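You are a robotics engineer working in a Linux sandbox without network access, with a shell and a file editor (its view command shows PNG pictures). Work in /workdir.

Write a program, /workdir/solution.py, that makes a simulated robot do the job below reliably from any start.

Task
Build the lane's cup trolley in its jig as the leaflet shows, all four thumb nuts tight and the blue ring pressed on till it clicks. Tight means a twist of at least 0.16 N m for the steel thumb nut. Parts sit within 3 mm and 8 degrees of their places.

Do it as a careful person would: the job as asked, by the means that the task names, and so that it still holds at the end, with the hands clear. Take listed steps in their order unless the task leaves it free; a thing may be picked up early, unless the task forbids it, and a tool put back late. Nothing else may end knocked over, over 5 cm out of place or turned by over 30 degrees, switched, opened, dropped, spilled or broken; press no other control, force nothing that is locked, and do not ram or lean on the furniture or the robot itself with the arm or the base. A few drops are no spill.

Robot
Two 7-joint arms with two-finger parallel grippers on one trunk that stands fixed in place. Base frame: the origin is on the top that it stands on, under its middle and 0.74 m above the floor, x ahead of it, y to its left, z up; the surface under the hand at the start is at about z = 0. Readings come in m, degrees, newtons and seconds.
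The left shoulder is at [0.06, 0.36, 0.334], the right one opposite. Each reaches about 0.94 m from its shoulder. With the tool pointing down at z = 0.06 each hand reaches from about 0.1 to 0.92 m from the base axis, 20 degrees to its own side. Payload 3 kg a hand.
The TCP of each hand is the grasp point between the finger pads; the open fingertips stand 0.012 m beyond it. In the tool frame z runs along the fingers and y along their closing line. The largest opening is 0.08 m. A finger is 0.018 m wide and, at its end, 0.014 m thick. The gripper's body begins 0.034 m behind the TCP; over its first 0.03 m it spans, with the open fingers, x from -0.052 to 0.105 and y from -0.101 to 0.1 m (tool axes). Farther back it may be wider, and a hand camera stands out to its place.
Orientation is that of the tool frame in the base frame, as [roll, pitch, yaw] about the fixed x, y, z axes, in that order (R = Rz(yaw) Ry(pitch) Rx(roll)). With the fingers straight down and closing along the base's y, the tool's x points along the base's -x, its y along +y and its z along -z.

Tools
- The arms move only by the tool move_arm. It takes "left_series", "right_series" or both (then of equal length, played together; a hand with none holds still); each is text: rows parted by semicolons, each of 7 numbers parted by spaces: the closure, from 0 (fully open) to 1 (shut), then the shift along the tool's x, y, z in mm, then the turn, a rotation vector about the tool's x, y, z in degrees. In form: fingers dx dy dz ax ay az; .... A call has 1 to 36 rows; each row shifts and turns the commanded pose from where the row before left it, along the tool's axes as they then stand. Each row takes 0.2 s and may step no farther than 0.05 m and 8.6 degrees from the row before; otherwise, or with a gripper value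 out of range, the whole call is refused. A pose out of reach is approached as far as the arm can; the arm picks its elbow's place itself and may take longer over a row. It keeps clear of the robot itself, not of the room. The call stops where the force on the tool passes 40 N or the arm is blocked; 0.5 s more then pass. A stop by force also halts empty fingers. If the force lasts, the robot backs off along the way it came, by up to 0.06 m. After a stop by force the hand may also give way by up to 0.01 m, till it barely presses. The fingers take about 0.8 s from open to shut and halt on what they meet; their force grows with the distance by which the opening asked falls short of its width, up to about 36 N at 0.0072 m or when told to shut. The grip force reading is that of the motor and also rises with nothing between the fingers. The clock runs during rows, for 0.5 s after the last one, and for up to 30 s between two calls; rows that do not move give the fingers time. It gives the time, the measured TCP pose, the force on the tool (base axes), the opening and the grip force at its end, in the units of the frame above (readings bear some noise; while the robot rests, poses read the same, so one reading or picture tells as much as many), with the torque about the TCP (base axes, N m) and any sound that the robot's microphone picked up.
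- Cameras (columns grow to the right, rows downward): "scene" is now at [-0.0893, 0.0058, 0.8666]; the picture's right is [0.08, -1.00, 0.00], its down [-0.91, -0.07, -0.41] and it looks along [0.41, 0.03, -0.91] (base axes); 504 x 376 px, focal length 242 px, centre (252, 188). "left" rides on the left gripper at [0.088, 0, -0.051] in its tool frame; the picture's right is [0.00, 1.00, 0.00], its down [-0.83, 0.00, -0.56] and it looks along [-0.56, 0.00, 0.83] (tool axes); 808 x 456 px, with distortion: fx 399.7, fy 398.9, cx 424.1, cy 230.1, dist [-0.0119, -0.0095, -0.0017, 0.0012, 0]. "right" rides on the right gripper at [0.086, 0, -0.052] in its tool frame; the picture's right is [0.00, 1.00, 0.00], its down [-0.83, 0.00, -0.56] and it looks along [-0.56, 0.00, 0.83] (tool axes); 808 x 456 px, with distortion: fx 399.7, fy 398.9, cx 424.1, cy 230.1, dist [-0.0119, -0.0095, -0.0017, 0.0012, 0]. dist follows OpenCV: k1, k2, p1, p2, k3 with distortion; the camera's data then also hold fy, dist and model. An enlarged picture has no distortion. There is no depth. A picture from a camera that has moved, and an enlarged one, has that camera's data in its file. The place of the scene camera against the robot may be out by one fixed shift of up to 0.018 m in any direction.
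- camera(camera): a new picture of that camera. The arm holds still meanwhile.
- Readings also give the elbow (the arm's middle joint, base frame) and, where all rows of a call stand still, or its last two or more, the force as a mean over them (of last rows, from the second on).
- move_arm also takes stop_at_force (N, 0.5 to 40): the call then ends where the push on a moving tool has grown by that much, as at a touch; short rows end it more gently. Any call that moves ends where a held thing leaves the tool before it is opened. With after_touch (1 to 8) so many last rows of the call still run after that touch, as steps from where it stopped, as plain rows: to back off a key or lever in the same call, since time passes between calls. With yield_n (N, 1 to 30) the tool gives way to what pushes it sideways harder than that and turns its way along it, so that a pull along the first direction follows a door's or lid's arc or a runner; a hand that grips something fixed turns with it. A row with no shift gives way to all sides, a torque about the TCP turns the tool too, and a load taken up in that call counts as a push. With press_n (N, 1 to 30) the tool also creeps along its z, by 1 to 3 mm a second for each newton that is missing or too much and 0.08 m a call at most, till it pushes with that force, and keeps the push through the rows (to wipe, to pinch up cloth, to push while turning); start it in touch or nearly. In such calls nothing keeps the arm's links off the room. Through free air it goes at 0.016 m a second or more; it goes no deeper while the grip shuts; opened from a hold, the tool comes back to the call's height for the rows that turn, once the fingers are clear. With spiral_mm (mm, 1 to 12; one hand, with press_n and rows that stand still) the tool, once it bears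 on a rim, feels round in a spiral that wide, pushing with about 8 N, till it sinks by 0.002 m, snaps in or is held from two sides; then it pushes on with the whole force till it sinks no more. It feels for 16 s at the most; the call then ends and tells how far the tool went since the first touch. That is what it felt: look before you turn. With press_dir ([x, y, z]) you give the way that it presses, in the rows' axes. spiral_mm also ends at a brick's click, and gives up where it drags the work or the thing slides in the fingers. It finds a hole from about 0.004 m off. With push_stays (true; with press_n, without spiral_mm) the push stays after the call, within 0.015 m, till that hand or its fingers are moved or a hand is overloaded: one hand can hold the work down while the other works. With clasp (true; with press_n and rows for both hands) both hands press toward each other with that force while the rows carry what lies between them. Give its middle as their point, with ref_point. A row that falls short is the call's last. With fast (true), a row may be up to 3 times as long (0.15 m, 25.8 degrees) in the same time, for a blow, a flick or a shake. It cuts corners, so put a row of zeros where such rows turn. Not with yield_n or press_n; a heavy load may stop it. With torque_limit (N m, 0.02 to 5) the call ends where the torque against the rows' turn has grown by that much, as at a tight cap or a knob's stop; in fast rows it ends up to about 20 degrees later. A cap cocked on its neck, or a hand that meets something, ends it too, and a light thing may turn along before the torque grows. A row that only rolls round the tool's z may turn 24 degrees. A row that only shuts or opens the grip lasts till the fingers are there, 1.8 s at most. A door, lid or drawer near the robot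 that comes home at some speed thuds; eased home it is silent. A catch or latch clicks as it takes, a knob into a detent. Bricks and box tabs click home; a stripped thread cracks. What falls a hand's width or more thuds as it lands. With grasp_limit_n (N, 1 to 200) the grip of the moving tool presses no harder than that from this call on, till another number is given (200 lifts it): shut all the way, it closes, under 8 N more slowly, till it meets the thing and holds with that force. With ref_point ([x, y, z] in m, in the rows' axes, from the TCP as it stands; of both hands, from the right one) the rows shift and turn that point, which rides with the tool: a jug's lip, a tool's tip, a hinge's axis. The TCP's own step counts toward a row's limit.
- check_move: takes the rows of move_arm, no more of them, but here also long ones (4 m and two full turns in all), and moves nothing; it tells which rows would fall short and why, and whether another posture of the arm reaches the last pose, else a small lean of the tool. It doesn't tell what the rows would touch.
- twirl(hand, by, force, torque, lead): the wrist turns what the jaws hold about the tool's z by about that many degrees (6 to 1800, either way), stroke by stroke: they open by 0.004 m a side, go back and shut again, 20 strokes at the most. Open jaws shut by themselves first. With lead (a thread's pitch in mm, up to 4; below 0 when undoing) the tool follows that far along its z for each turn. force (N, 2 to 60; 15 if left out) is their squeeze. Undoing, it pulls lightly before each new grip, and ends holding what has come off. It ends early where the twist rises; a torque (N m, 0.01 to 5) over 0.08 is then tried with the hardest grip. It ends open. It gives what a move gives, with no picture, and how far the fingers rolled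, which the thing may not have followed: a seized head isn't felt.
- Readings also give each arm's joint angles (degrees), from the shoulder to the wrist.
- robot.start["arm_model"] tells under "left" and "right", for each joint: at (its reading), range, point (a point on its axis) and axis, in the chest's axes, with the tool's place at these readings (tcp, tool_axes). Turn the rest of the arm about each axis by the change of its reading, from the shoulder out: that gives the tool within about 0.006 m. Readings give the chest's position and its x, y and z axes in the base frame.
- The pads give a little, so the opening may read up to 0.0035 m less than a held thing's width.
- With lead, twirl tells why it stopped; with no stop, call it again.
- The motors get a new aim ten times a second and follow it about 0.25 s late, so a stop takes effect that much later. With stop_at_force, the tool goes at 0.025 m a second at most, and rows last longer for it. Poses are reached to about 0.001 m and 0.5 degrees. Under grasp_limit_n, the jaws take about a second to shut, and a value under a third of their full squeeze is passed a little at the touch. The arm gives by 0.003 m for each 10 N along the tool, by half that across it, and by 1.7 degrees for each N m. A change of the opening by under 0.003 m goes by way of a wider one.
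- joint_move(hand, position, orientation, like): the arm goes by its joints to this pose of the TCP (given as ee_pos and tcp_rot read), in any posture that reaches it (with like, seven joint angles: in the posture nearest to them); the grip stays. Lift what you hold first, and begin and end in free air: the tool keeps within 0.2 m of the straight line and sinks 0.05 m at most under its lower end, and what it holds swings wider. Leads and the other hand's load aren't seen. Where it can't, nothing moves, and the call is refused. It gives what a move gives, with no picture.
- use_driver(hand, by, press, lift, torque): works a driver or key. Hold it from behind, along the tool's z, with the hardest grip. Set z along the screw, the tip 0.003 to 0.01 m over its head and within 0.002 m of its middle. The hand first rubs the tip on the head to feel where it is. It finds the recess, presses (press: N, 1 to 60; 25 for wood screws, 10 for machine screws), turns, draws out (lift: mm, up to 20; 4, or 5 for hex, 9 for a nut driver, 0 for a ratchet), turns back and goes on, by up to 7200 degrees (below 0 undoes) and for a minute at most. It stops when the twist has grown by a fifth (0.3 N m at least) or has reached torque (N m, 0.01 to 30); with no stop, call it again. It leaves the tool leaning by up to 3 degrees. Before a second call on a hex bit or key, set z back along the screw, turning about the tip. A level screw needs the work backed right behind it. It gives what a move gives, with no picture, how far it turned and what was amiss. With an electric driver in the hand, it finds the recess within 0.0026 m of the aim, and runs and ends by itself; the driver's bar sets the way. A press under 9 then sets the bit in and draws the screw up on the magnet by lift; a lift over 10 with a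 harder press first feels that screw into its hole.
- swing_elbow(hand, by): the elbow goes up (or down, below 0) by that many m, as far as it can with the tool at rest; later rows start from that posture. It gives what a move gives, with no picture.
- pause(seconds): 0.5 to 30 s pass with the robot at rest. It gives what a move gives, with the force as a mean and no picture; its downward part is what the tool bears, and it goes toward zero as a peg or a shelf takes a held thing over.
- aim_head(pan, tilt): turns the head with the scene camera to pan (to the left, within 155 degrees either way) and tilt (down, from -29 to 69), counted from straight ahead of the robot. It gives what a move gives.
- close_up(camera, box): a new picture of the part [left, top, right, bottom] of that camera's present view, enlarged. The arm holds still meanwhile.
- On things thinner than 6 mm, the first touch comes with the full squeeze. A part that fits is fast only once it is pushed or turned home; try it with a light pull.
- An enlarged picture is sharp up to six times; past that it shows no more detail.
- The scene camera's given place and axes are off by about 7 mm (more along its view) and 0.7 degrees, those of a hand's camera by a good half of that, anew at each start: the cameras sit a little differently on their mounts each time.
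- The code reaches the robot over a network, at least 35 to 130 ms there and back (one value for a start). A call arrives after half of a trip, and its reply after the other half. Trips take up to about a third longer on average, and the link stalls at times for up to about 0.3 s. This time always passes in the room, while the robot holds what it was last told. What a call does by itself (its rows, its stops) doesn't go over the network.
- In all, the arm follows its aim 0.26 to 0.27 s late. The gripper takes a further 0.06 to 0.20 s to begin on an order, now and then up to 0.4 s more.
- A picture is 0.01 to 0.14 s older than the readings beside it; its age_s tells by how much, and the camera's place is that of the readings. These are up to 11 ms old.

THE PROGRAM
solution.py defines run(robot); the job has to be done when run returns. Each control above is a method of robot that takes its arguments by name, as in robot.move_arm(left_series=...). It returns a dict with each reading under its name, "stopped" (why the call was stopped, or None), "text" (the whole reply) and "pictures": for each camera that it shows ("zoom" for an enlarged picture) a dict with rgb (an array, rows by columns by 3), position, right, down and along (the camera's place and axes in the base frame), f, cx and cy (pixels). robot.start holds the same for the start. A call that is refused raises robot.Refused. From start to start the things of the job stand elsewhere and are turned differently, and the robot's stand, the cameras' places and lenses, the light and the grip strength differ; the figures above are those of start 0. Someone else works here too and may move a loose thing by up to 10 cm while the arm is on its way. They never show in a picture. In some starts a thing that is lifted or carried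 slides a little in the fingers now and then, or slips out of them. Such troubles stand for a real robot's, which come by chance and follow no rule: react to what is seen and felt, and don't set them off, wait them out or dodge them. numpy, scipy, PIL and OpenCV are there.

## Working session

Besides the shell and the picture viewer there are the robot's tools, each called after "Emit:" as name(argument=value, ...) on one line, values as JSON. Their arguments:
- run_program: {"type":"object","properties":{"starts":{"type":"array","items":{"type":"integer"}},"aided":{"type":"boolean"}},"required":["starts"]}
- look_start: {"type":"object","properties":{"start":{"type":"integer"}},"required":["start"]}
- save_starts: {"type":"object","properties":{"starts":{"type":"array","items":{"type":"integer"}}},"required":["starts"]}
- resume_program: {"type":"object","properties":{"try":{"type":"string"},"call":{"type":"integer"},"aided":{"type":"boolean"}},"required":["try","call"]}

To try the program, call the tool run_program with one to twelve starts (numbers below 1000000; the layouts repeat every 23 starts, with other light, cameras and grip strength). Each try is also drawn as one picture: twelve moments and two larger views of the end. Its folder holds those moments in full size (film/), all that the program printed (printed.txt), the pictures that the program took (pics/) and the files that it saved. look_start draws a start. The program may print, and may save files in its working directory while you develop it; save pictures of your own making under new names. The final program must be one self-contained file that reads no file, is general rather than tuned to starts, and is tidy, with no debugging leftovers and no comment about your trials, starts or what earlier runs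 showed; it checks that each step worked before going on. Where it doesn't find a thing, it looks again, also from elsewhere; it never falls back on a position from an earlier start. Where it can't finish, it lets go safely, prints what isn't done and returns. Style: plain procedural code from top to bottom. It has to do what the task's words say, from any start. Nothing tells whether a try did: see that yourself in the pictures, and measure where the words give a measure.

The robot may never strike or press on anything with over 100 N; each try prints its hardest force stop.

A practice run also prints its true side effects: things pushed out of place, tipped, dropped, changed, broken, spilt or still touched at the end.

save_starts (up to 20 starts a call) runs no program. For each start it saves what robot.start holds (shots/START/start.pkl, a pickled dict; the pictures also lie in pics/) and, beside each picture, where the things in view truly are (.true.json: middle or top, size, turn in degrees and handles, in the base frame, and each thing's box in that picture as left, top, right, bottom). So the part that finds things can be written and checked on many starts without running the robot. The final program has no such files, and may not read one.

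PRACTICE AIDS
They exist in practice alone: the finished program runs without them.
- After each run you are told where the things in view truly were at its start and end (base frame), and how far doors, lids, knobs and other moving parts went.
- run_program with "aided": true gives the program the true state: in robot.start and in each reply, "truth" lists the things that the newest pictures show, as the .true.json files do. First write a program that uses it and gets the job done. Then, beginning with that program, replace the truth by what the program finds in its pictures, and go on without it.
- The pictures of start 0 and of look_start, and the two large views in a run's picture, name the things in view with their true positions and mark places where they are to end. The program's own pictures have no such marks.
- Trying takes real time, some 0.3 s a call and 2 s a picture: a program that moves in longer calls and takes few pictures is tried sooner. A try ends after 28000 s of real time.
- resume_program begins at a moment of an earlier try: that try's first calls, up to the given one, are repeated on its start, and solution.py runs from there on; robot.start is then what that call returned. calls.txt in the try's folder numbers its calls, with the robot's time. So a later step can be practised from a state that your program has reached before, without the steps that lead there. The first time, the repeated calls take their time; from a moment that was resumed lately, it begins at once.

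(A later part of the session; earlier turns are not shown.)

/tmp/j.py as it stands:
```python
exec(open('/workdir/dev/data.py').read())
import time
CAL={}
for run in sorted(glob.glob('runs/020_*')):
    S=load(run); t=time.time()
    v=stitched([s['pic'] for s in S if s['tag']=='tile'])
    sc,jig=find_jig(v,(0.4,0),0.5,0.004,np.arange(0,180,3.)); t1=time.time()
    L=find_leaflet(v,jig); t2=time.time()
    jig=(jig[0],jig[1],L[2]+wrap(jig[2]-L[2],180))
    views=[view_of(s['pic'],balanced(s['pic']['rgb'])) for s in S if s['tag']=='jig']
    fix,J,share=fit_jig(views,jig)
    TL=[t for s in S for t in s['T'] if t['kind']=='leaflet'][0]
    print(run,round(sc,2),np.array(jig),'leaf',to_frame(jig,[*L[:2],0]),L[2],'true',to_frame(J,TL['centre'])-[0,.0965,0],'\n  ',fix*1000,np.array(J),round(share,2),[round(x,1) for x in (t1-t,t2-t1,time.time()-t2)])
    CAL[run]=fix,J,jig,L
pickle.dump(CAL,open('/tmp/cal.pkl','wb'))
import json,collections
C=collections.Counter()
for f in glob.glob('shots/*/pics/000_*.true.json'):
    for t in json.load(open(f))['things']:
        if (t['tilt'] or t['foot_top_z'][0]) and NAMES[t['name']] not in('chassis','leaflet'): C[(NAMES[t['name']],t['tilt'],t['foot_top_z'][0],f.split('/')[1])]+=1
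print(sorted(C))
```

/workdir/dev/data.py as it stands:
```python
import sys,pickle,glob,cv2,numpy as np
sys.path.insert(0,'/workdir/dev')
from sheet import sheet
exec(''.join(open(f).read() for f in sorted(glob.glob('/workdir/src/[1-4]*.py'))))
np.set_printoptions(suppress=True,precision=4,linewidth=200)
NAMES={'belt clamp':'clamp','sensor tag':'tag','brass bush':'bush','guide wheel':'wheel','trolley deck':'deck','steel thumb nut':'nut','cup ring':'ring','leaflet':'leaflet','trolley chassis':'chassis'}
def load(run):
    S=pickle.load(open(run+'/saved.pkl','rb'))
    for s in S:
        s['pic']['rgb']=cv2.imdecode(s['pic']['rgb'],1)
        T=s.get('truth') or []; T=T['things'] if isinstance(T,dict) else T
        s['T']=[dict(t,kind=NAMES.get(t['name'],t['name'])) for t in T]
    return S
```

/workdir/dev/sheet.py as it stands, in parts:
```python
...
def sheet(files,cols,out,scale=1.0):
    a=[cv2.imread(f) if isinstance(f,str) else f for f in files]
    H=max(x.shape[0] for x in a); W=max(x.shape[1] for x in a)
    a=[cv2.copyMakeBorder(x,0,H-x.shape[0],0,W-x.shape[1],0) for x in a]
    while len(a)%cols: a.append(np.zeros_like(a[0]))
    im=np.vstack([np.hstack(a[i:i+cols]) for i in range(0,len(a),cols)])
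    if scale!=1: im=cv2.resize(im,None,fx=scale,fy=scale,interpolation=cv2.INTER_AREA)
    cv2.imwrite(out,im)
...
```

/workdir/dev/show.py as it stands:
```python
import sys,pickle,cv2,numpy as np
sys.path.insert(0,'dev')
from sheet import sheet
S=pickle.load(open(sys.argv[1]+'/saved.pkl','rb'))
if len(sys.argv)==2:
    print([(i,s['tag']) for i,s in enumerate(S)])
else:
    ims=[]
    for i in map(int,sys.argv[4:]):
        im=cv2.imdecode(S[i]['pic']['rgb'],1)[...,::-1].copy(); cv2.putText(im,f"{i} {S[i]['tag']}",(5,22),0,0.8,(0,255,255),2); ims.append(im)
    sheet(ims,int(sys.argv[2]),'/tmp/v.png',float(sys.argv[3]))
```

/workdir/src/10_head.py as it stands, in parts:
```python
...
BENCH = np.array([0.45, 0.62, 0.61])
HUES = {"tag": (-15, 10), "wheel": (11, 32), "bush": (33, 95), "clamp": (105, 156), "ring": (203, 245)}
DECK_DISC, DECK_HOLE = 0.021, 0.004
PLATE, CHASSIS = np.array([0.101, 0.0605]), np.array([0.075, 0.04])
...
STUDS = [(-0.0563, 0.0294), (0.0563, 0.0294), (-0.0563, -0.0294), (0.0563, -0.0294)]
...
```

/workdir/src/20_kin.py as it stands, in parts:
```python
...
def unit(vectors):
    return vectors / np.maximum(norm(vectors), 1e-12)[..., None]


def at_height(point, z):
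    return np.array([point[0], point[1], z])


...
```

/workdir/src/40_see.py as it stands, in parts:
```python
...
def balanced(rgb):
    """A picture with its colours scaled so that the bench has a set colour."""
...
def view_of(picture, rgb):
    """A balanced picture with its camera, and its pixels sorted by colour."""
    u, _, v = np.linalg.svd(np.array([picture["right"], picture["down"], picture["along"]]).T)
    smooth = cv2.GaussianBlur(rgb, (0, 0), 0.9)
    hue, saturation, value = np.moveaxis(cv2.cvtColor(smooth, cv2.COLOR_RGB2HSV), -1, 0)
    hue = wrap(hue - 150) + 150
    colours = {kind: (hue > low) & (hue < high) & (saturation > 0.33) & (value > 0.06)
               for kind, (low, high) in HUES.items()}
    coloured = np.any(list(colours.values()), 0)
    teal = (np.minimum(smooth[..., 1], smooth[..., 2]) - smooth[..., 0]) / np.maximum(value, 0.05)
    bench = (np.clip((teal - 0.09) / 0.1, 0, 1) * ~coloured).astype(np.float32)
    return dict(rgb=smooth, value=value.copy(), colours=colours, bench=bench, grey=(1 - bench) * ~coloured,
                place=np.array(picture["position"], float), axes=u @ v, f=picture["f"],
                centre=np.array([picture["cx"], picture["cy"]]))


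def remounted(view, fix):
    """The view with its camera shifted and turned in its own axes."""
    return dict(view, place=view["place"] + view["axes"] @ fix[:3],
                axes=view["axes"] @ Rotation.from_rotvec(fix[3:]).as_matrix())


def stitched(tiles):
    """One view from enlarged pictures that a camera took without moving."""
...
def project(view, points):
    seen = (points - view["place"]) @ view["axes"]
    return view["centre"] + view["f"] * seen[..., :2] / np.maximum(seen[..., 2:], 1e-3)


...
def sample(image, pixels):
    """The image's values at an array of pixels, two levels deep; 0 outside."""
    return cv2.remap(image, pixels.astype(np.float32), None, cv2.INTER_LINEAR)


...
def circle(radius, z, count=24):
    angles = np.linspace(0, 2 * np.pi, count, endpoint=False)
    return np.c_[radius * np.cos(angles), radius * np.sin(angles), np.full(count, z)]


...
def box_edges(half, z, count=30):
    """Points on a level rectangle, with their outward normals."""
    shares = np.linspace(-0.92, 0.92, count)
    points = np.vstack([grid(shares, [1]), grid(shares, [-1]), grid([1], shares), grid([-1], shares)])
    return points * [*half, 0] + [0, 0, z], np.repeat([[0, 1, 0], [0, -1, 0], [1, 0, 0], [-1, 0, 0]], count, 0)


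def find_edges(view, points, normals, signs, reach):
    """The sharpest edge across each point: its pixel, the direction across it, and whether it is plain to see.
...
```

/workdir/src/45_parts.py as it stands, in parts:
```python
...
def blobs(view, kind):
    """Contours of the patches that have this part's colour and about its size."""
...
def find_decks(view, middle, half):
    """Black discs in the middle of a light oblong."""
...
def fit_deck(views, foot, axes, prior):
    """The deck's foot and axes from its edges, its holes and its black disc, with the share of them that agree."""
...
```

```bash
cd /workdir; cat dev/aided1.py; cat dev/run_a.py; cat dev/run_c.py; cat dev/run_d.py
```

```text
import pickle
LOG=open('log.txt','w')
def log(*a): print(*[np.round(x,4).tolist() if isinstance(x,np.ndarray) else x for x in a],file=LOG,flush=True)
_note=note
def note(job,h,r):
    extra=[l for l in r['text'].split('\n') if not l.startswith(('t:','left_','right_','chest','head','left joints','right joints'))]
    log('  t',r['t'],h[0],r[h+'_ee_pos'],r[h+'_tcp_rot'],'F',r[h+'_force'],'T',r[h+'_torque'],'w',r[h+'_grip_width'],r[h+'_grasp_force'],'q',[round(x) for x in r[h+'_joint angles']],extra or '')
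    return _note(job,h,r)
NAMES={'belt clamp':'clamp','sensor tag':'tag','brass bush':'bush','guide wheel':'wheel','trolley deck':'deck','steel thumb nut':'nut','cup ring':'ring'}
SAVED=[]
def snap(robot,job,cam,box,tag):
    r=robot.close_up(camera=cam,box=box)
    SAVED.append(dict(tag=tag,cam=cam,box=box,pic=r['pictures']['zoom'],truth=r.get('truth'),now={k:v for k,v in job['now'].items() if k not in('pictures','truth')}))
    return r
def save():
    for s in SAVED:
        if isinstance(s['pic']['rgb'],np.ndarray) and s['pic']['rgb'].ndim==3: s['pic']=dict(s['pic'],rgb=cv2.imencode('.png',s['pic']['rgb'])[1])
    pickle.dump(SAVED,open('saved.pkl','wb'))
def things_of(r):
    T=r['truth']; T=T['things'] if isinstance(T,dict) else T
    return T
def new_job(robot):
    st=robot.start
    job=dict(now=st,built=[],things=[],jig={},closure={h:0.0 for h in SIDE})
    job['shoulder']={'right':np.array([.06,-.36,.334]),'left':np.array([.06,.36,.334])}
    job['limits']=np.array(ARM_RANGE)
    job['aim']={h:tool_pose(job,h) for h in SIDE}
    return job
def set_jig(job,frame):
    job['jig']['scene']=frame
    job['leaflet']=(*from_frame(frame,[0,.19,0])[:2],frame[2])
    job['free hand']='left' if job['leaflet'][1]<0 else 'right'
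YAWS=np.arange(0,360,15.)
def grasps(thing):
    k=thing['kind']
    yaws=np.array([0,180.]) if k=='clamp' else YAWS
    axes=thing['axes']@pointing_down(yaws)
    return thing['foot']+thing['axes'][:,2]*PARTS[k]['grip'],axes
def update(job,r):
    for t in things_of(r):
        if t['name'] not in NAMES: continue
        new=dict(kind=NAMES[t['name']],foot=at_height(t['centre'],t['foot_top_z'][0]),axes=turn(2,t['yaw']))
        if (np.abs(to_frame(job['jig']['scene'],new['foot'])[:2])<PLATE).all(): continue
        old=[o for o in job['things'] if o['kind']==new['kind'] and (norm(o['foot']-new['foot'])<0.01 or o['kind'] in('clamp','tag','deck','ring'))]
        if old: old[0].update(new)
        else: job['things'].append(new)
def pick(robot,job,k):
    P=PARTS[k]; w=min(0.078,P['width']+0.016)
    for attempt in range(4):
        thing=min([t for t in job['things'] if t['kind']==k],key=lambda t:norm(t['foot']-[.45,.15,0]))
        tg,axes=grasps(thing)
        pen=crowding(obstacles(job,'left',thing),tg,axes,w)
        rise=HOVER-P['grip']
        h,i=reach(robot,job,['left','right'],tg,axes,rise,pen)
        log('== pick',k,h,i,pen[i],tg)
        set_fingers(robot,job,h,w)
        update(job,snap(robot,job,h,[0,0,808,456],'hover '+k))
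        slide(robot,job,h,tg)
        got=set_fingers(robot,job,h,0)
        if got>P['width']-0.004:
            back_out(robot,job,h)
            job['things']=[t for t in job['things'] if t is not thing]
            return h,thing['axes'].T@axes[i]
        set_fingers(robot,job,h,w)
        back_out(robot,job,h,0.18)
        job['things']=[t for t in job['things'] if t is not thing]
        update(job,snap(robot,job,h,[0,0,808,456],'missed '+k))
def place(robot,job,h,rel,step,force=10):
    k,pl,touch,seat=step; P=PARTS[k]; jig=job['jig']['scene']
    axes=turn(2,jig[2]+np.array([0,180.]))@rel if k in('clamp','deck') else pointing_down(YAWS)
    tg=from_frame(jig,(*pl,seat+P['grip']))
    pen=crowding(obstacles(job,h),tg,axes,P['width']+0.008)
    _,i=reach(robot,job,[h],tg,axes,HOVER-tg[2],pen)
    log('== place',k,i,pen[i],tg)
    snap(robot,job,h,[0,0,808,456],'over '+k)
    slide(robot,job,h,at_height(tg,(STUD_TOP if k=='wheel' else touch)+P['grip']+0.004))
    snap(robot,job,h,[224,230,624,456],'before '+k)
    stay(robot,job,h,10,press_n=force,spiral_mm=4)
    job['built'].append(step)
def release(robot,job,h,k):
    set_fingers(robot,job,h,PARTS[k]['width']+0.008)
    back_out(robot,job,h)
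    update(job,snap(robot,job,h,[0,0,808,456],'after '+k))
def survey_aided(robot,job):
    T=things_of(robot.start)
    c=[t for t in T if t['name']=='trolley chassis']
    L=[t for t in T if t['name']=='leaflet']
    yaw=L[0]['yaw']
    set_jig(job,(0.3677,0.1273 if yaw<-90 else -0.1273,yaw))
    for h in SIDE:
        p=job['aim'][h][0]
        slide(robot,job,h,at_height(p,max(p[2],0.37)),step=0.04)
    for h in SIDE: park(robot,job,h)
    job['now']=robot.aim_head(pan=8 if yaw<-90 else -8,tilt=60)
    r=snap(robot,job,'scene',[0,0,504,376],'scene')
    update(job,r)
    for box in ([130,50,310,184],[130,150,310,284],[240,150,420,284]): update(job,snap(robot,job,'scene',box,'tile'))
    log([t['kind'] for t in job['things']])
ARM_RANGE=[[-164.0, 164.0], [-99.0, 99.0], [-164.0, 164.0], [6.0, 174.0], [-164.0, 164.0], [-33.0, 179.0], [-209.0, 119.0]]
class Spy:
    def __init__(s,r): s.r=r; s.Refused=r.Refused; s.start=r.start
    def __getattr__(s,n):
        f=getattr(s.r,n)
        def g(**k):
            try: return f(**k)
            except s.r.Refused as e:
                log('REFUSED',n,{a:(np.round(v,3).tolist() if isinstance(v,list) else str(v)[:60]) for a,v in k.items()},str(e)[:400]); raise
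        return g
def run(robot):
    robot=Spy(robot)
    job=new_job(robot)
    try:
        survey_aided(robot,job)
        for step in STEPS[:11]:
            k=step[0]
            h,rel=pick(robot,job,k)
            place(robot,job,h,rel,step)
            release(robot,job,h,k)
    finally:
        save()
def run(robot):
    robot=Spy(robot)
    job=new_job(robot)
    set_jig(job,(0.3674,0.1274,-135))
    job['built']=STEPS[:11]
    for k,x,y in [('nut',.262,.033),('nut',.196,.062),('nut',.436,-.002),('nut',.075,.105),('ring',.198,.277)]:
        job['things'].append(dict(kind=k,foot=np.array([x,y,0]),axes=np.eye(3)))
    try:
        for step in STEPS[11:13]:
            h,rel=pick(robot,job,'nut')
            k,pl,touch,seat=step; P=PARTS[k]; jig=job['jig']['scene']
            tg=from_frame(jig,(*pl,seat+P['grip']))
            d=tg-job['shoulder'][h]; az=np.degrees(np.arctan2(d[1],d[0]))
            axes=pointing_down(np.array([az+(85 if h=='left' else 177)]))
            _,i=reach(robot,job,[h],tg,axes,HOVER-tg[2],np.zeros(1))
            slide(robot,job,h,at_height(tg,touch+P['grip']+0.004))
            slide(robot,job,h,at_height(tg,0.047+P['grip']),step=0.003,stop_at_force=4)
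            snap(robot,job,h,[224,230,624,456],'on')
            shut,wide=1-0.019/0.08,1-0.031/0.08
            for n in range(14):
                rows=[f'{shut} 0 0 0 0 0 0']+[f'{shut} 0 0 0 0 0 24']*11+[f'{shut} 0 0 0 0 0 0']
                r=robot.move_arm(**{h+'_series':';'.join(rows)},torque_limit=0.07); _note(job,h,r)
                if r['stopped']: break
                dz=min(1.1,max(0,(r[h+'_ee_pos'][2]-0.0625)*1000))
                rows=[f'{wide} 0 0 0 0 0 0',f'{wide} 0 0 {dz} 0 0 0']+[f'{wide} 0 0 0 0 0 -24']*11
                r=robot.move_arm(**{h+'_series':';'.join(rows)}); _note(job,h,r)
            job['aim'][h]=tool_pose(job,h)
            set_fingers(robot,job,h,0.031)
            set_fingers(robot,job,h,0)
            def nutyaw():
                r=robot.close_up(camera=h,box=[224,230,624,456])
                return [(t['yaw'],t['centre']) for t in things_of(r) if 'nut' in t['name'] and norm(np.array(t['centre'])-tg)<0.03]
            log('nut',nutyaw(),joint_angles(job,h)[6])
            def extra(r): return [l for l in r['text'].split('\n') if not l.startswith(('t:','left_','right_','chest','head'))]
            if joint_angles(job,h)[6]<20:
                set_fingers(robot,job,h,0.031)
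                n=int((60-joint_angles(job,h)[6])//24)
                _note(job,h,robot.move_arm(**{h+'_series':';'.join([f'{wide} 0 0 0 0 0 -24']*n)}))
                set_fingers(robot,job,h,0)
            if step is STEPS[11]:
                for n in range(12):
                    r=robot.move_arm(**{h+'_series':';'.join(['1 0 0 0 0 0 4']*5)})
                    log(20*(n+1),r[h+'_tcp_rot'][2],r[h+'_torque'],r[h+'_grip_width'],extra(r),nutyaw())
            else:
                for tq in (0.2,0.3):
                    r=robot.twirl(hand=h,by=200,force=15,torque=tq,lead=1.5); _note(job,h,r)
                    log('twirl',tq,r['t'],r[h+'_tcp_rot'][2],extra(r),nutyaw())
            job['aim'][h]=tool_pose(job,h)
            job['built'].append(step)
            release(robot,job,h,'nut')
    finally:
        save()
def run(robot):
    robot=Spy(robot)
    job=new_job(robot)
    rng=np.random.default_rng(1)
    try:
        yaw=[t for t in things_of(robot.start) if t['name']=='leaflet'][0]['yaw']
        set_jig(job,(0.3677,0.1273 if yaw<-90 else -0.1273,yaw))
        for h in SIDE:
            p=job['aim'][h][0]
            slide(robot,job,h,at_height(p,max(p[2],0.37)),step=0.04)
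        for h in SIDE: park(robot,job,h)
        job['now']=robot.aim_head(pan=0,tilt=64)
        snap(robot,job,'scene',[0,0,504,376],'scene')
        for top in (104,198):
            for left in (63,189,315): update(job,snap(robot,job,'scene',[left,top,left+126,top+94],'tile'))
        h=job['free hand']; c=np.array([*job['jig']['scene'][:2],0])+[*rng.normal(0,0.01,2),0]
        d=c-job['shoulder'][h]; az=np.degrees(np.arctan2(d[1],d[0]))
        for rel,side in [(60,0.0),(-30,-0.07),(-30,0.07),(-130,0)]:
            yaws=az-SIDE[h]*rel+np.array([0,15,-15,30,-30.])
            axes=pointing_down(yaws)
            tg=c+axes@[0.055,side,-0.195]
            _,i=reach(robot,job,[h],tg,axes,0,np.abs(yaws-yaws[0]))
            log('view',i)
            job['now']=robot.pause(seconds=0.5)
            update(job,snap(robot,job,h,[0,0,808,456],'jig'))
        for k in ['clamp','tag','bush','wheel','deck','nut','nut','ring']:
            th=[t for t in job['things'] if t['kind']==k]
            if not th: log('NOT SEEN',k); continue
            thing=th[-1]; job['things']=[thing]+[t for t in job['things'] if t is not thing]
            tg,axes=grasps(thing)
            pen=crowding(obstacles(job,h,thing),tg,axes,min(.078,PARTS[k]['width']+.016))
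            hh,i=reach(robot,job,[h],tg+[*rng.normal(0,0.004,2),0],axes,HOVER-PARTS[k]['grip'],pen)
            log('hover',k,thing['foot'],hh,None if i is None else pen[i])
            if hh: update(job,snap(robot,job,h,[0,0,808,456],'hover '+k))
        log(sorted(t['kind'] for t in job['things']))
    finally:
        save()
```

```bash
cd /workdir; cp /tmp/j.py dev/j.py; cp /tmp/p.py dev/p.py; cp /tmp/cal.pkl dev/cal.pkl; cat > /tmp/a.py <<'E'
exec(open('/workdir/dev/data.py').read())
ims=[]
for run in sorted(glob.glob('runs/020_*')):
    S=load(run)
    for s in S:
        if s['tag']=='hover nut':
            im=s['pic']['rgb'].copy()
            ims.append(im)
sheet(ims,2,'/tmp/v.png',0.75)
print(len(ims))
E
python3 /tmp/a.py; cat dev/sheet.py
```

```text
7
import cv2,numpy as np,sys
def sheet(files,cols,out,scale=1.0):
    a=[cv2.imread(f) if isinstance(f,str) else f for f in files]
    H=max(x.shape[0] for x in a); W=max(x.shape[1] for x in a)
    a=[cv2.copyMakeBorder(x,0,H-x.shape[0],0,W-x.shape[1],0) for x in a]
    while len(a)%cols: a.append(np.zeros_like(a[0]))
    im=np.vstack([np.hstack(a[i:i+cols]) for i in range(0,len(a),cols)])
    if scale!=1: im=cv2.resize(im,None,fx=scale,fy=scale,interpolation=cv2.INTER_AREA)
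    cv2.imwrite(out,im)
if __name__=='__main__':
    sheet(sys.argv[4:],int(sys.argv[2]),sys.argv[1],float(sys.argv[3]))
```

View /tmp/v.png

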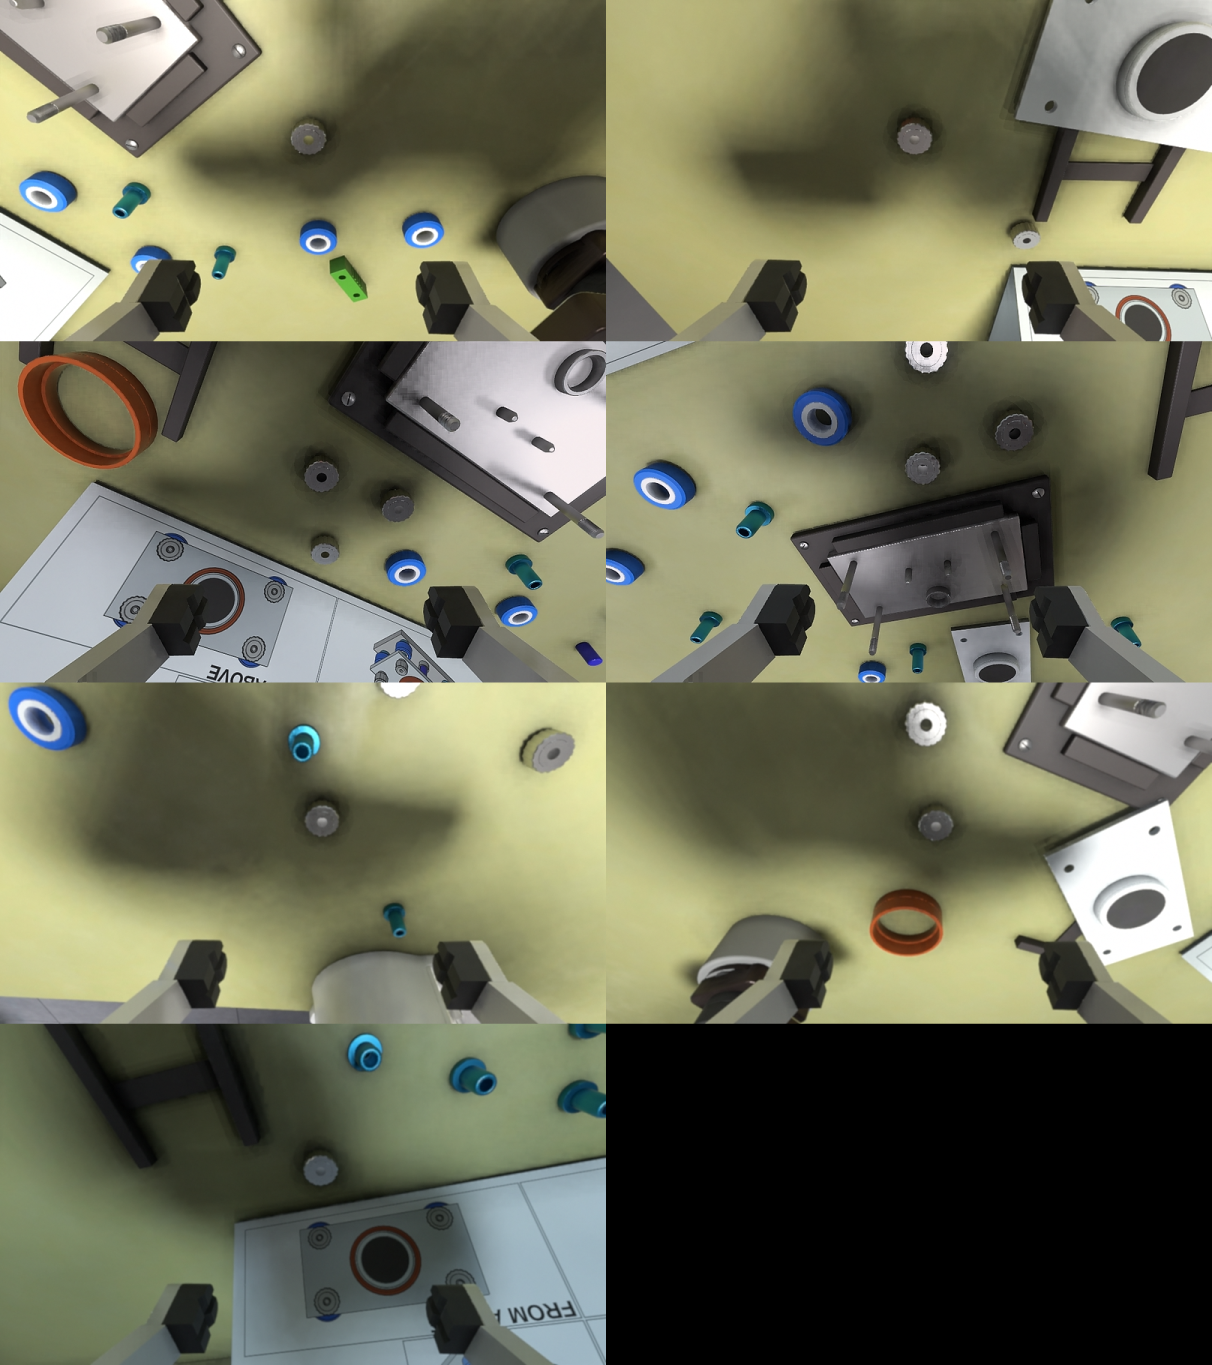

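```bash
cd /workdir; sed -i "s/s\['pic'\]\['rgb'\]=cv2.imdecode(s\['pic'\]\['rgb'\],1)/s['pic']['rgb']=cv2.imdecode(s['pic']['rgb'],1)/" dev/data.py; cat > /tmp/a.py <<'E'
exec(open('/workdir/dev/data.py').read())
CAL=pickle.load(open('dev/cal.pkl','rb'))
ims=[]; seen=set()
for run in sorted(glob.glob('runs/020_*')):
    S=load(run); fix=CAL[run][0]
    for s in S:
        for t in s['T']:
            if t['kind'] not in seen: seen.add(t['kind']); print({k:v for k,v in t.items() if k not in('box',)})
        if s['tag'] in('hover ring','hover deck'):
            v=remounted(view_of(s['pic'],balanced(s['pic']['rgb'])),fix)
            im=(np.clip(v['rgb'],0,1)*255).astype(np.uint8)[...,::-1].copy()
            if s['tag']=='hover ring':
                for c in blobs(v,'ring'): cv2.polylines(im,[c.astype(np.int32)],True,(0,0,255),1)
            ims.append(im)
sheet(ims,2,'/tmp/v.png',0.75)
E
python3 /tmp/a.py
```

```text
{'name': 'guide wheel', 'centre': [0.413, 0.028, 0.007], 'size': [0.032, 0.032, 0.014], 'yaw': 53.0, 'tilt': 0, 'foot_top_z': [0.0, 0.014], 'kind': 'wheel'}
{'name': 'belt clamp', 'centre': [0.162, 0.096, 0.008], 'size': [0.052, 0.016, 0.016], 'yaw': -52.0, 'tilt': 0, 'foot_top_z': [0.0, 0.016], 'kind': 'clamp'}
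{'name': 'trolley deck', 'centre': [0.522, -0.267, 0.014], 'size': [0.15, 0.08, 0.015], 'yaw': -54.0, 'tilt': 7, 'foot_top_z': [0.0, 0.028], 'kind': 'deck'}
{'name': 'steel thumb nut', 'centre': [0.654, -0.205, 0.007], 'size': [0.023, 0.022, 0.014], 'yaw': -5.0, 'tilt': 0, 'foot_top_z': [0.0, 0.014], 'kind': 'nut'}
{'name': 'cup ring', 'centre': [0.308, -0.274, 0.011], 'size': [0.062, 0.06, 0.022], 'yaw': -87.0, 'tilt': 0, 'foot_top_z': [0.0, 0.022], 'kind': 'ring'}
{'name': 'brass bush', 'centre': [0.349, 0.022, 0.013], 'size': [0.019, 0.019, 0.026], 'yaw': 98.0, 'tilt': 0, 'foot_top_z': [0.0, 0.026], 'kind': 'bush'}
{'name': 'sensor tag', 'centre': [0.152, -0.188, 0.01], 'size': [0.014, 0.014, 0.02], 'yaw': 63.0, 'tilt': 0, 'foot_top_z': [0.0, 0.02], 'kind': 'tag'}
{'name': 'trolley chassis', 'centre': [0.368, -0.127, 0.034], 'size': [0.15, 0.08, 0.051], 'yaw': -45.0, 'tilt': 0, 'foot_top_z': [0.008, 0.059], 'kind': 'chassis'}
{'name': 'leaflet', 'centre': [0.61, 0.045, 0.133], 'size': [0.42, 0.193, 0.265], 'yaw': -46.0, 'tilt': 0, 'foot_top_z': [0.0, 0.265], 'kind': 'leaflet'}
```

View /tmp/v.png

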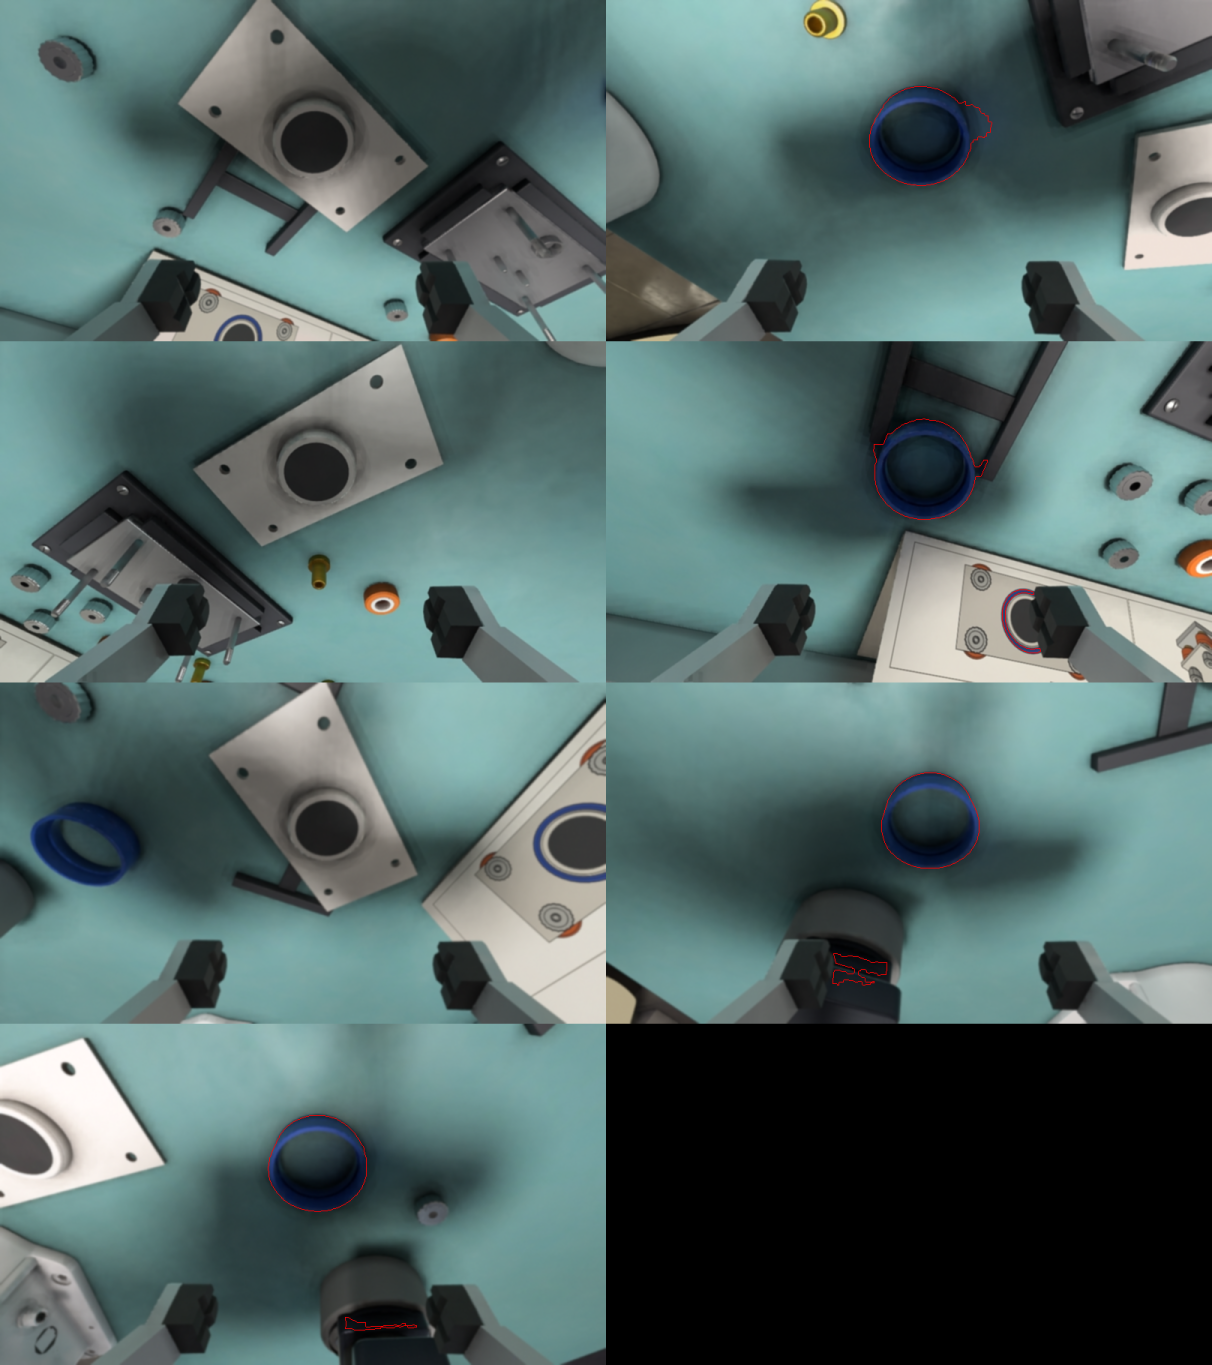

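```bash
cd /workdir; cat > /tmp/a.py <<'E'
exec(open('/workdir/dev/data.py').read())
CAL=pickle.load(open('dev/cal.pkl','rb'))
for run in sorted(glob.glob('runs/020_*')):
    S=load(run); fix=CAL[run][0]
    for s in S:
        if s['tag']=='hover ring':
            v=remounted(view_of(s['pic'],balanced(s['pic']['rgb'])),fix)
            T=[t for t in s['T'] if t['kind']=='ring'][0]
            hsv=cv2.cvtColor(v['rgb'],cv2.COLOR_RGB2HSV)
            out=[]
            for r,z in [(0.029,0.022),(0.034,0.022),(0.04,0.0)]:
                px=project(v,circle(r,z,90)+at_height(T['centre'],0))
                x=sample(hsv,px[None])[0]
                out.append((r,np.percentile(x[:,0],[2,50,98]).round(0).tolist(),np.percentile(x[:,1],[2,50,98]).round(2).tolist(),np.percentile(x[:,2],[2,50]).round(2).tolist()))
            print(run,*out,sep='\n   ')
    v=stitched([s['pic'] for s in S if s['tag']=='tile']); hsv=cv2.cvtColor(v['rgb'],cv2.COLOR_RGB2HSV)
    for c in blobs(v,'ring'):
        m=np.zeros(v['value'].shape,np.uint8); cv2.fillPoly(m,[c.astype(np.int32)],1); x=hsv[(m>0)&v['colours']['ring']]
        print(' scene',len(x),np.percentile(x,[10,50,90],axis=0).round(2).tolist())
E
python3 /tmp/a.py | sed 's/\(\.[0-9][0-9]\)[0-9]*/\1/g'
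```

```text
runs/020_start1
   (0.02, [220.0, 222.0, 224.0], [0.56, 0.75, 0.85], [0.22, 0.28])
   (0.03, [179.0, 189.0, 215.0], [0.28, 0.39, 0.69], [0.16, 0.23])
   (0.04, [177.0, 201.0, 224.0], [0.23, 0.45, 0.93], [0.18, 0.25])
 scene 1483 [[207.75, 0.46, 0.26], [216.83, 0.61, 0.41], [221.3, 0.73, 0.64]]
 scene 361 [[224.97, 0.37, 0.3], [225.7, 0.51, 0.36], [226.48, 0.58, 0.39]]
 scene 140 [[225.39, 0.38, 0.29], [226.25, 0.48, 0.36], [227.69, 0.56, 0.38]]
runs/020_start15
   (0.02, [203.0, 223.0, 226.0], [0.54, 0.64, 0.85], [0.12, 0.29])
   (0.03, [178.0, 194.0, 221.0], [0.28, 0.38, 0.81], [0.1, 0.22])
   (0.04, [181.0, 203.0, 233.0], [0.12, 0.39, 0.91], [0.09, 0.2])
 scene 1874 [[208.31, 0.49, 0.22], [217.96, 0.64, 0.38], [220.92, 0.77, 0.6]]
 scene 319 [[223.86, 0.39, 0.26], [224.7, 0.51, 0.32], [225.59, 0.58, 0.36]]
 scene 480 [[223.2, 0.4, 0.27], [224.21, 0.54, 0.33], [225.07, 0.6, 0.38]]
runs/020_start3
   (0.02, [211.0, 220.0, 223.0], [0.46, 0.67, 0.8], [0.23, 0.28])
   (0.03, [177.0, 187.0, 215.0], [0.29, 0.37, 0.67], [0.15, 0.23])
   (0.04, [176.0, 180.0, 222.0], [0.24, 0.31, 0.9], [0.16, 0.31])
 scene 1590 [[207.63, 0.35, 0.3], [217.62, 0.42, 0.53], [220.36, 0.57, 0.68]]
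 scene 301 [[224.91, 0.38, 0.28], [225.79, 0.5, 0.35], [226.75, 0.58, 0.39]]
 scene 469 [[224.03, 0.39, 0.29], [224.95, 0.54, 0.35], [226.2, 0.61, 0.39]]
runs/020_start4
   (0.02, [221.0, 222.0, 224.0], [0.54, 0.74, 0.86], [0.19, 0.25])
   (0.03, [176.0, 187.0, 214.0], [0.25, 0.38, 0.63], [0.16, 0.19])
   (0.04, [173.0, 192.0, 223.0], [0.23, 0.34, 0.91], [0.17, 0.3])
 scene 843 [[208.14, 0.35, 0.28], [217.92, 0.41, 0.5], [220.74, 0.57, 0.71]]
 scene 136 [[225.24, 0.39, 0.27], [225.92, 0.49, 0.33], [226.92, 0.56, 0.36]]
 scene 220 [[224.42, 0.38, 0.28], [225.03, 0.52, 0.33], [226.25, 0.59, 0.37]]
```

```bash
cd /workdir; sed -i 's/"ring": (203, 245)/"ring": (211, 245)/' src/10_head.py; sed -i 's/(value > 0.06)/(value > 0.08)/' src/40_see.py
cat > /tmp/a.py <<'E'
exec(open('/workdir/dev/data.py').read())
CAL=pickle.load(open('dev/cal.pkl','rb'))
# fit deck dims with truth z known
for run in sorted(glob.glob('runs/020_*')):
    S=load(run); fix=CAL[run][0]
    for s in S:
        T=[t for t in s['T'] if t['kind']=='deck']
        if s['tag']=='hover deck':
            T=T[0]
            v=remounted(view_of(s['pic'],balanced(s['pic']['rgb'])),fix); v['clear rows']=320
            x=next(find_decks(v,np.array(T['centre']),0.1))
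            f,a,share=fit_deck([v],x['foot'],x['axes'],np.array([10,10,30,3,3,1]))
            # each feature group: radial residuals
            def res(points,normals,signs):
                P=f+points@a.T; N=normals@a.T
                px,ac,pl=find_edges(v,P,N,signs,5)
                d=((px-project(v,P))*ac).sum(1); k=((project(v,P+1e-3*N)-project(v,P))*ac).sum(1)
                return (d/k)[pl]
            c=circle(DECK_DISC,0.015,48); r=res(c,unit(c-c.mean(0)),np.ones(48))
            print(run,T['tilt'],'z',(f+a[:,2]*.0075-T['centre'])*1000,'disc',np.median(r).round(2),r.reshape(-1)[::6].round(1))
            for st in STUDS:
                c=circle(DECK_HOLE,0.005,12); r=res(c+[*st,0],unit(c-c.mean(0)),np.zeros(12)); print('   hole',np.median(r).round(2),r.round(1))
            rim,o=box_edges(CHASSIS,0.005); near=(((v['place']-f)@a-rim)*o).sum(1)>0
            for k in range(4):
                sl=slice(30*k,30*k+30); print('   edge',near[sl][15],np.median(res(rim[sl]-np.outer(near[sl],[0,0,.005]),o[sl],np.zeros(30))).round(2),end='')
            print()
E
python3 /tmp/a.py
```

```text
runs/020_start1 7 z [-0.2425 -1.4392  2.2088] disc -0.05 [ 0.  -0.1 -0.  -0.  -0.1 -0.1 -0.  -0. ]
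   hole -0.36 [-0.1 -0.3 -0.5 -0.6 -0.7 -0.6 -0.5 -0.4 -0.2 -0.1 -0.1 -0. ]
   hole -0.43 [-0.8 -0.7 -2.4 -1.5 -0.4 -0.3 -0.   0.1 -0.3 -1.2 -0.3 -0.4]
   hole -0.45 [-0.9 -0.   0.   0.1 -0.1 -0.3 -0.4 -0.5 -0.6 -0.6 -0.5 -1.9]
   hole -0.55 [-0.7 -0.5 -0.3 -0.2 -0.  -0.3 -0.3 -0.6 -0.7 -0.8 -0.9 -0.9]
   edge True -0.02   edge False -0.01   edge False 0.01   edge False 0.03
runs/020_start15 0 z [-1.9065 -0.8574  1.0828] disc 0.05 [ 0.1 -0.   0.   0.1  0.1  0.1  0.2  0. ]
   hole -0.26 [ 0.  -0.1 -0.2 -0.5 -1.  -0.9 -0.9 -0.4 -0.3 -0.2 -0.   0. ]
   hole -0.26 [-0.4 -0.5 -0.6 -0.5 -0.3 -0.3 -0.2 -0.1 -0.1 -0.2 -0.1 -0.3]
   hole -0.35 [-0.4 -0.2 -0.   0.2 -0.  -0.3 -0.3 -0.6 -0.5 -0.7 -0.6 -0.6]
   hole -0.25 [-0.5 -0.3 -0.2  0.2  0.   0.1 -0.2 -0.2 -0.5 -0.7 -0.6 -0.6]
   edge True -0.78   edge False -0.05   edge False 0.01   edge False 0.03
runs/020_start3 1 z [0.3395 1.3163 2.9035] disc -0.21 [-0.1 -0.1 -0.1 -0.3 -0.3 -0.4 -0.2 -0.2]
   hole -0.75 [-0.2 -0.6 -1.  -1.1 -1.2 -1.2 -1.2 -0.8 -0.6 -0.3 -0.1 -0.1]
   hole -0.55 [-0.5 -1.4 -0.7 -0.8 -0.6 -0.4 -1.7 -0.6 -0.1  0.1 -0.1 -0.3]
   hole -0.55 [-0.  -0.  -0.1 -0.5 -0.4 -0.7 -0.8 -1.  -1.2 -1.5 -0.7 -0.3]
   hole -0.45 [-0.3 -0.2 -0.1 -0.1 -0.1 -0.2 -0.6 -0.7 -0.8 -0.8 -0.6 -0.6]
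   edge False 0.07   edge False 0.07   edge True 0.0   edge False 0.0
```

```bash
cd /workdir; ls runs/020_start1 runs/020_start1/pics | head -50; cat runs/020_start1/pics/$(ls runs/020_start1/pics | grep json | sed -n 12p) | head -c 900; echo; head -30 runs/020_start1/calls.txt | cut -c1-200; df -h /workdir | tail -1; du -sh runs; python3 - <<'E'
import pickle
s=pickle.load(open('/workdir/shots/1/start.pkl','rb'))
print([k for k in s]); print(s['arm_model']['left'].keys() if isinstance(s['arm_model']['left'],dict) else type(s['arm_model']['left'])); print(str(s['arm_model']['left'])[:1200])
E
```

```text
runs/020_start1:
calls.txt
film
film.png
log.txt
pics
printed.txt
saved.pkl
solution.py

runs/020_start1/pics:
000_left.json
000_left.png
000_right.json
000_right.png
000_scene.json
000_scene.png
007_zoom.json
007_zoom.png
008_zoom.json
008_zoom.png
009_zoom.json
009_zoom.png
010_zoom.json
010_zoom.png
011_zoom.json
011_zoom.png
012_zoom.json
012_zoom.png
013_zoom.json
013_zoom.png
017_zoom.json
017_zoom.png
020_zoom.json
020_zoom.png
024_zoom.json
024_zoom.png
028_zoom.json
028_zoom.png
031_zoom.json
031_zoom.png
073_zoom.json
073_zoom.png
076_zoom.json
076_zoom.png
080_zoom.json
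080_zoom.png
083_zoom.json
083_zoom.png
087_zoom.json
{"position": [0.3825, -0.2767, 0.2462], "right": [-0.9247, 0.3808, -0.0008], "down": [0.3145, 0.7646, 0.5625], "along": [0.2148, 0.5198, -0.8268], "f": 380.0, "cx": 424.7, "cy": 228.0, "age_s": 0.081}
1 1.0 s move_arm
2 1.9 s move_arm
3 3.9 s joint_move
4 6.6 s joint_move
5 7.8 s aim_head
6 7.9 s close_up
7 8.0 s close_up
8 8.1 s close_up
9 8.2 s close_up
10 8.3 s close_up
11 8.4 s close_up
12 8.5 s close_up
13 11.4 s joint_move
14 12.5 s pause
15 12.6 s close_up
16 16.1 s joint_move
17 17.2 s pause
18 17.3 s close_up
19 18.7 s joint_move
20 19.8 s pause
21 19.9 s close_up
22 23.3 s joint_move
23 24.4 s pause
24 24.5 s close_up
25 27.3 s joint_move
26 27.4 s check_move
27 27.5 s close_up
28 32.1 s joint_move
29 32.2 s check_move
30 33.3 s joint_move
/dev/vda        252G  1.8G   80G   3% /
291M	runs
['stopped', 'text', 't', 'left_ee_pos', 'left_tcp_rot', 'left_force', 'left_torque', 'left_grip_width', 'left_grasp_force', 'left_joint angles', 'left_elbow', 'right_ee_pos', 'right_tcp_rot', 'right_force', 'right_torque', 'right_grip_width', 'right_grasp_force', 'right_joint angles', 'right_elbow', 'chest position', 'chest axes', 'head pan, tilt', 'pictures', 'arm_model']
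dict_keys(['at', 'range', 'point', 'axis', 'slides', 'tcp', 'tool_axes'])
{'at': [43.53, 11.54, -19.17, 103.47, 4.11, 65.58, 22.97], 'range': [[-164.0, 164.0], [-99.0, 99.0], [-164.0, 164.0], [6.0, 174.0], [-164.0, 164.0], [-33.0, 179.0], [-209.0, 119.0]], 'point': [[0.06, 0.36, 0.0], [0.06, 0.36, 0.0], [0.1058, 0.3165, 0.3096], [0.1798, 0.2835, 0.2941], [0.5308, 0.128, 0.2108], [0.5308, 0.128, 0.2108], [0.6119, 0.0936, 0.104]], 'axis': [[0.0, 0.0, -1.0], [0.6887, 0.725, 0.0], [-0.145, 0.1378, -0.9798], [0.4172, 0.9064, 0.0657], [-0.8387, 0.3562, 0.412], [0.391, 0.9204, 0.0004], [-0.0016, 0.0003, 1.0]], 'slides': [False, False, False, False, False, False, False], 'tcp': [0.6121, 0.0936, 0.004], 'tool_axes': [[-1.0, 0.0009, -0.0016], [0.0009, 1.0, -0.0003], [0.0016, -0.0003, -1.0]]}
```

```bash
cd /workdir; python3 dev/show.py runs/015_start0 | head -c 1500
```

```text
[(0, 'scene'), (1, 'tile'), (2, 'tile'), (3, 'tile'), (4, 'hover clamp'), (5, 'over clamp'), (6, 'before clamp'), (7, 'after clamp'), (8, 'hover tag'), (9, 'over tag'), (10, 'before tag'), (11, 'after tag'), (12, 'hover bush'), (13, 'over bush'), (14, 'before bush'), (15, 'after bush'), (16, 'hover bush'), (17, 'over bush'), (18, 'before bush'), (19, 'after bush'), (20, 'hover bush'), (21, 'over bush'), (22, 'before bush'), (23, 'after bush'), (24, 'hover bush'), (25, 'over bush'), (26, 'before bush'), (27, 'after bush'), (28, 'hover wheel'), (29, 'over wheel'), (30, 'before wheel'), (31, 'after wheel'), (32, 'hover wheel'), (33, 'over wheel'), (34, 'before wheel'), (35, 'after wheel'), (36, 'hover wheel'), (37, 'over wheel'), (38, 'before wheel'), (39, 'after wheel'), (40, 'hover wheel'), (41, 'over wheel'), (42, 'before wheel'), (43, 'after wheel'), (44, 'hover deck'), (45, 'over deck'), (46, 'before deck'),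 (47, 'after deck')]
```

```bash
cd /workdir; python3 dev/show.py runs/015_start0 3 0.55 5 9 13 7 11 27 29 43 45 47 31 41
```

```text
(no output)
```

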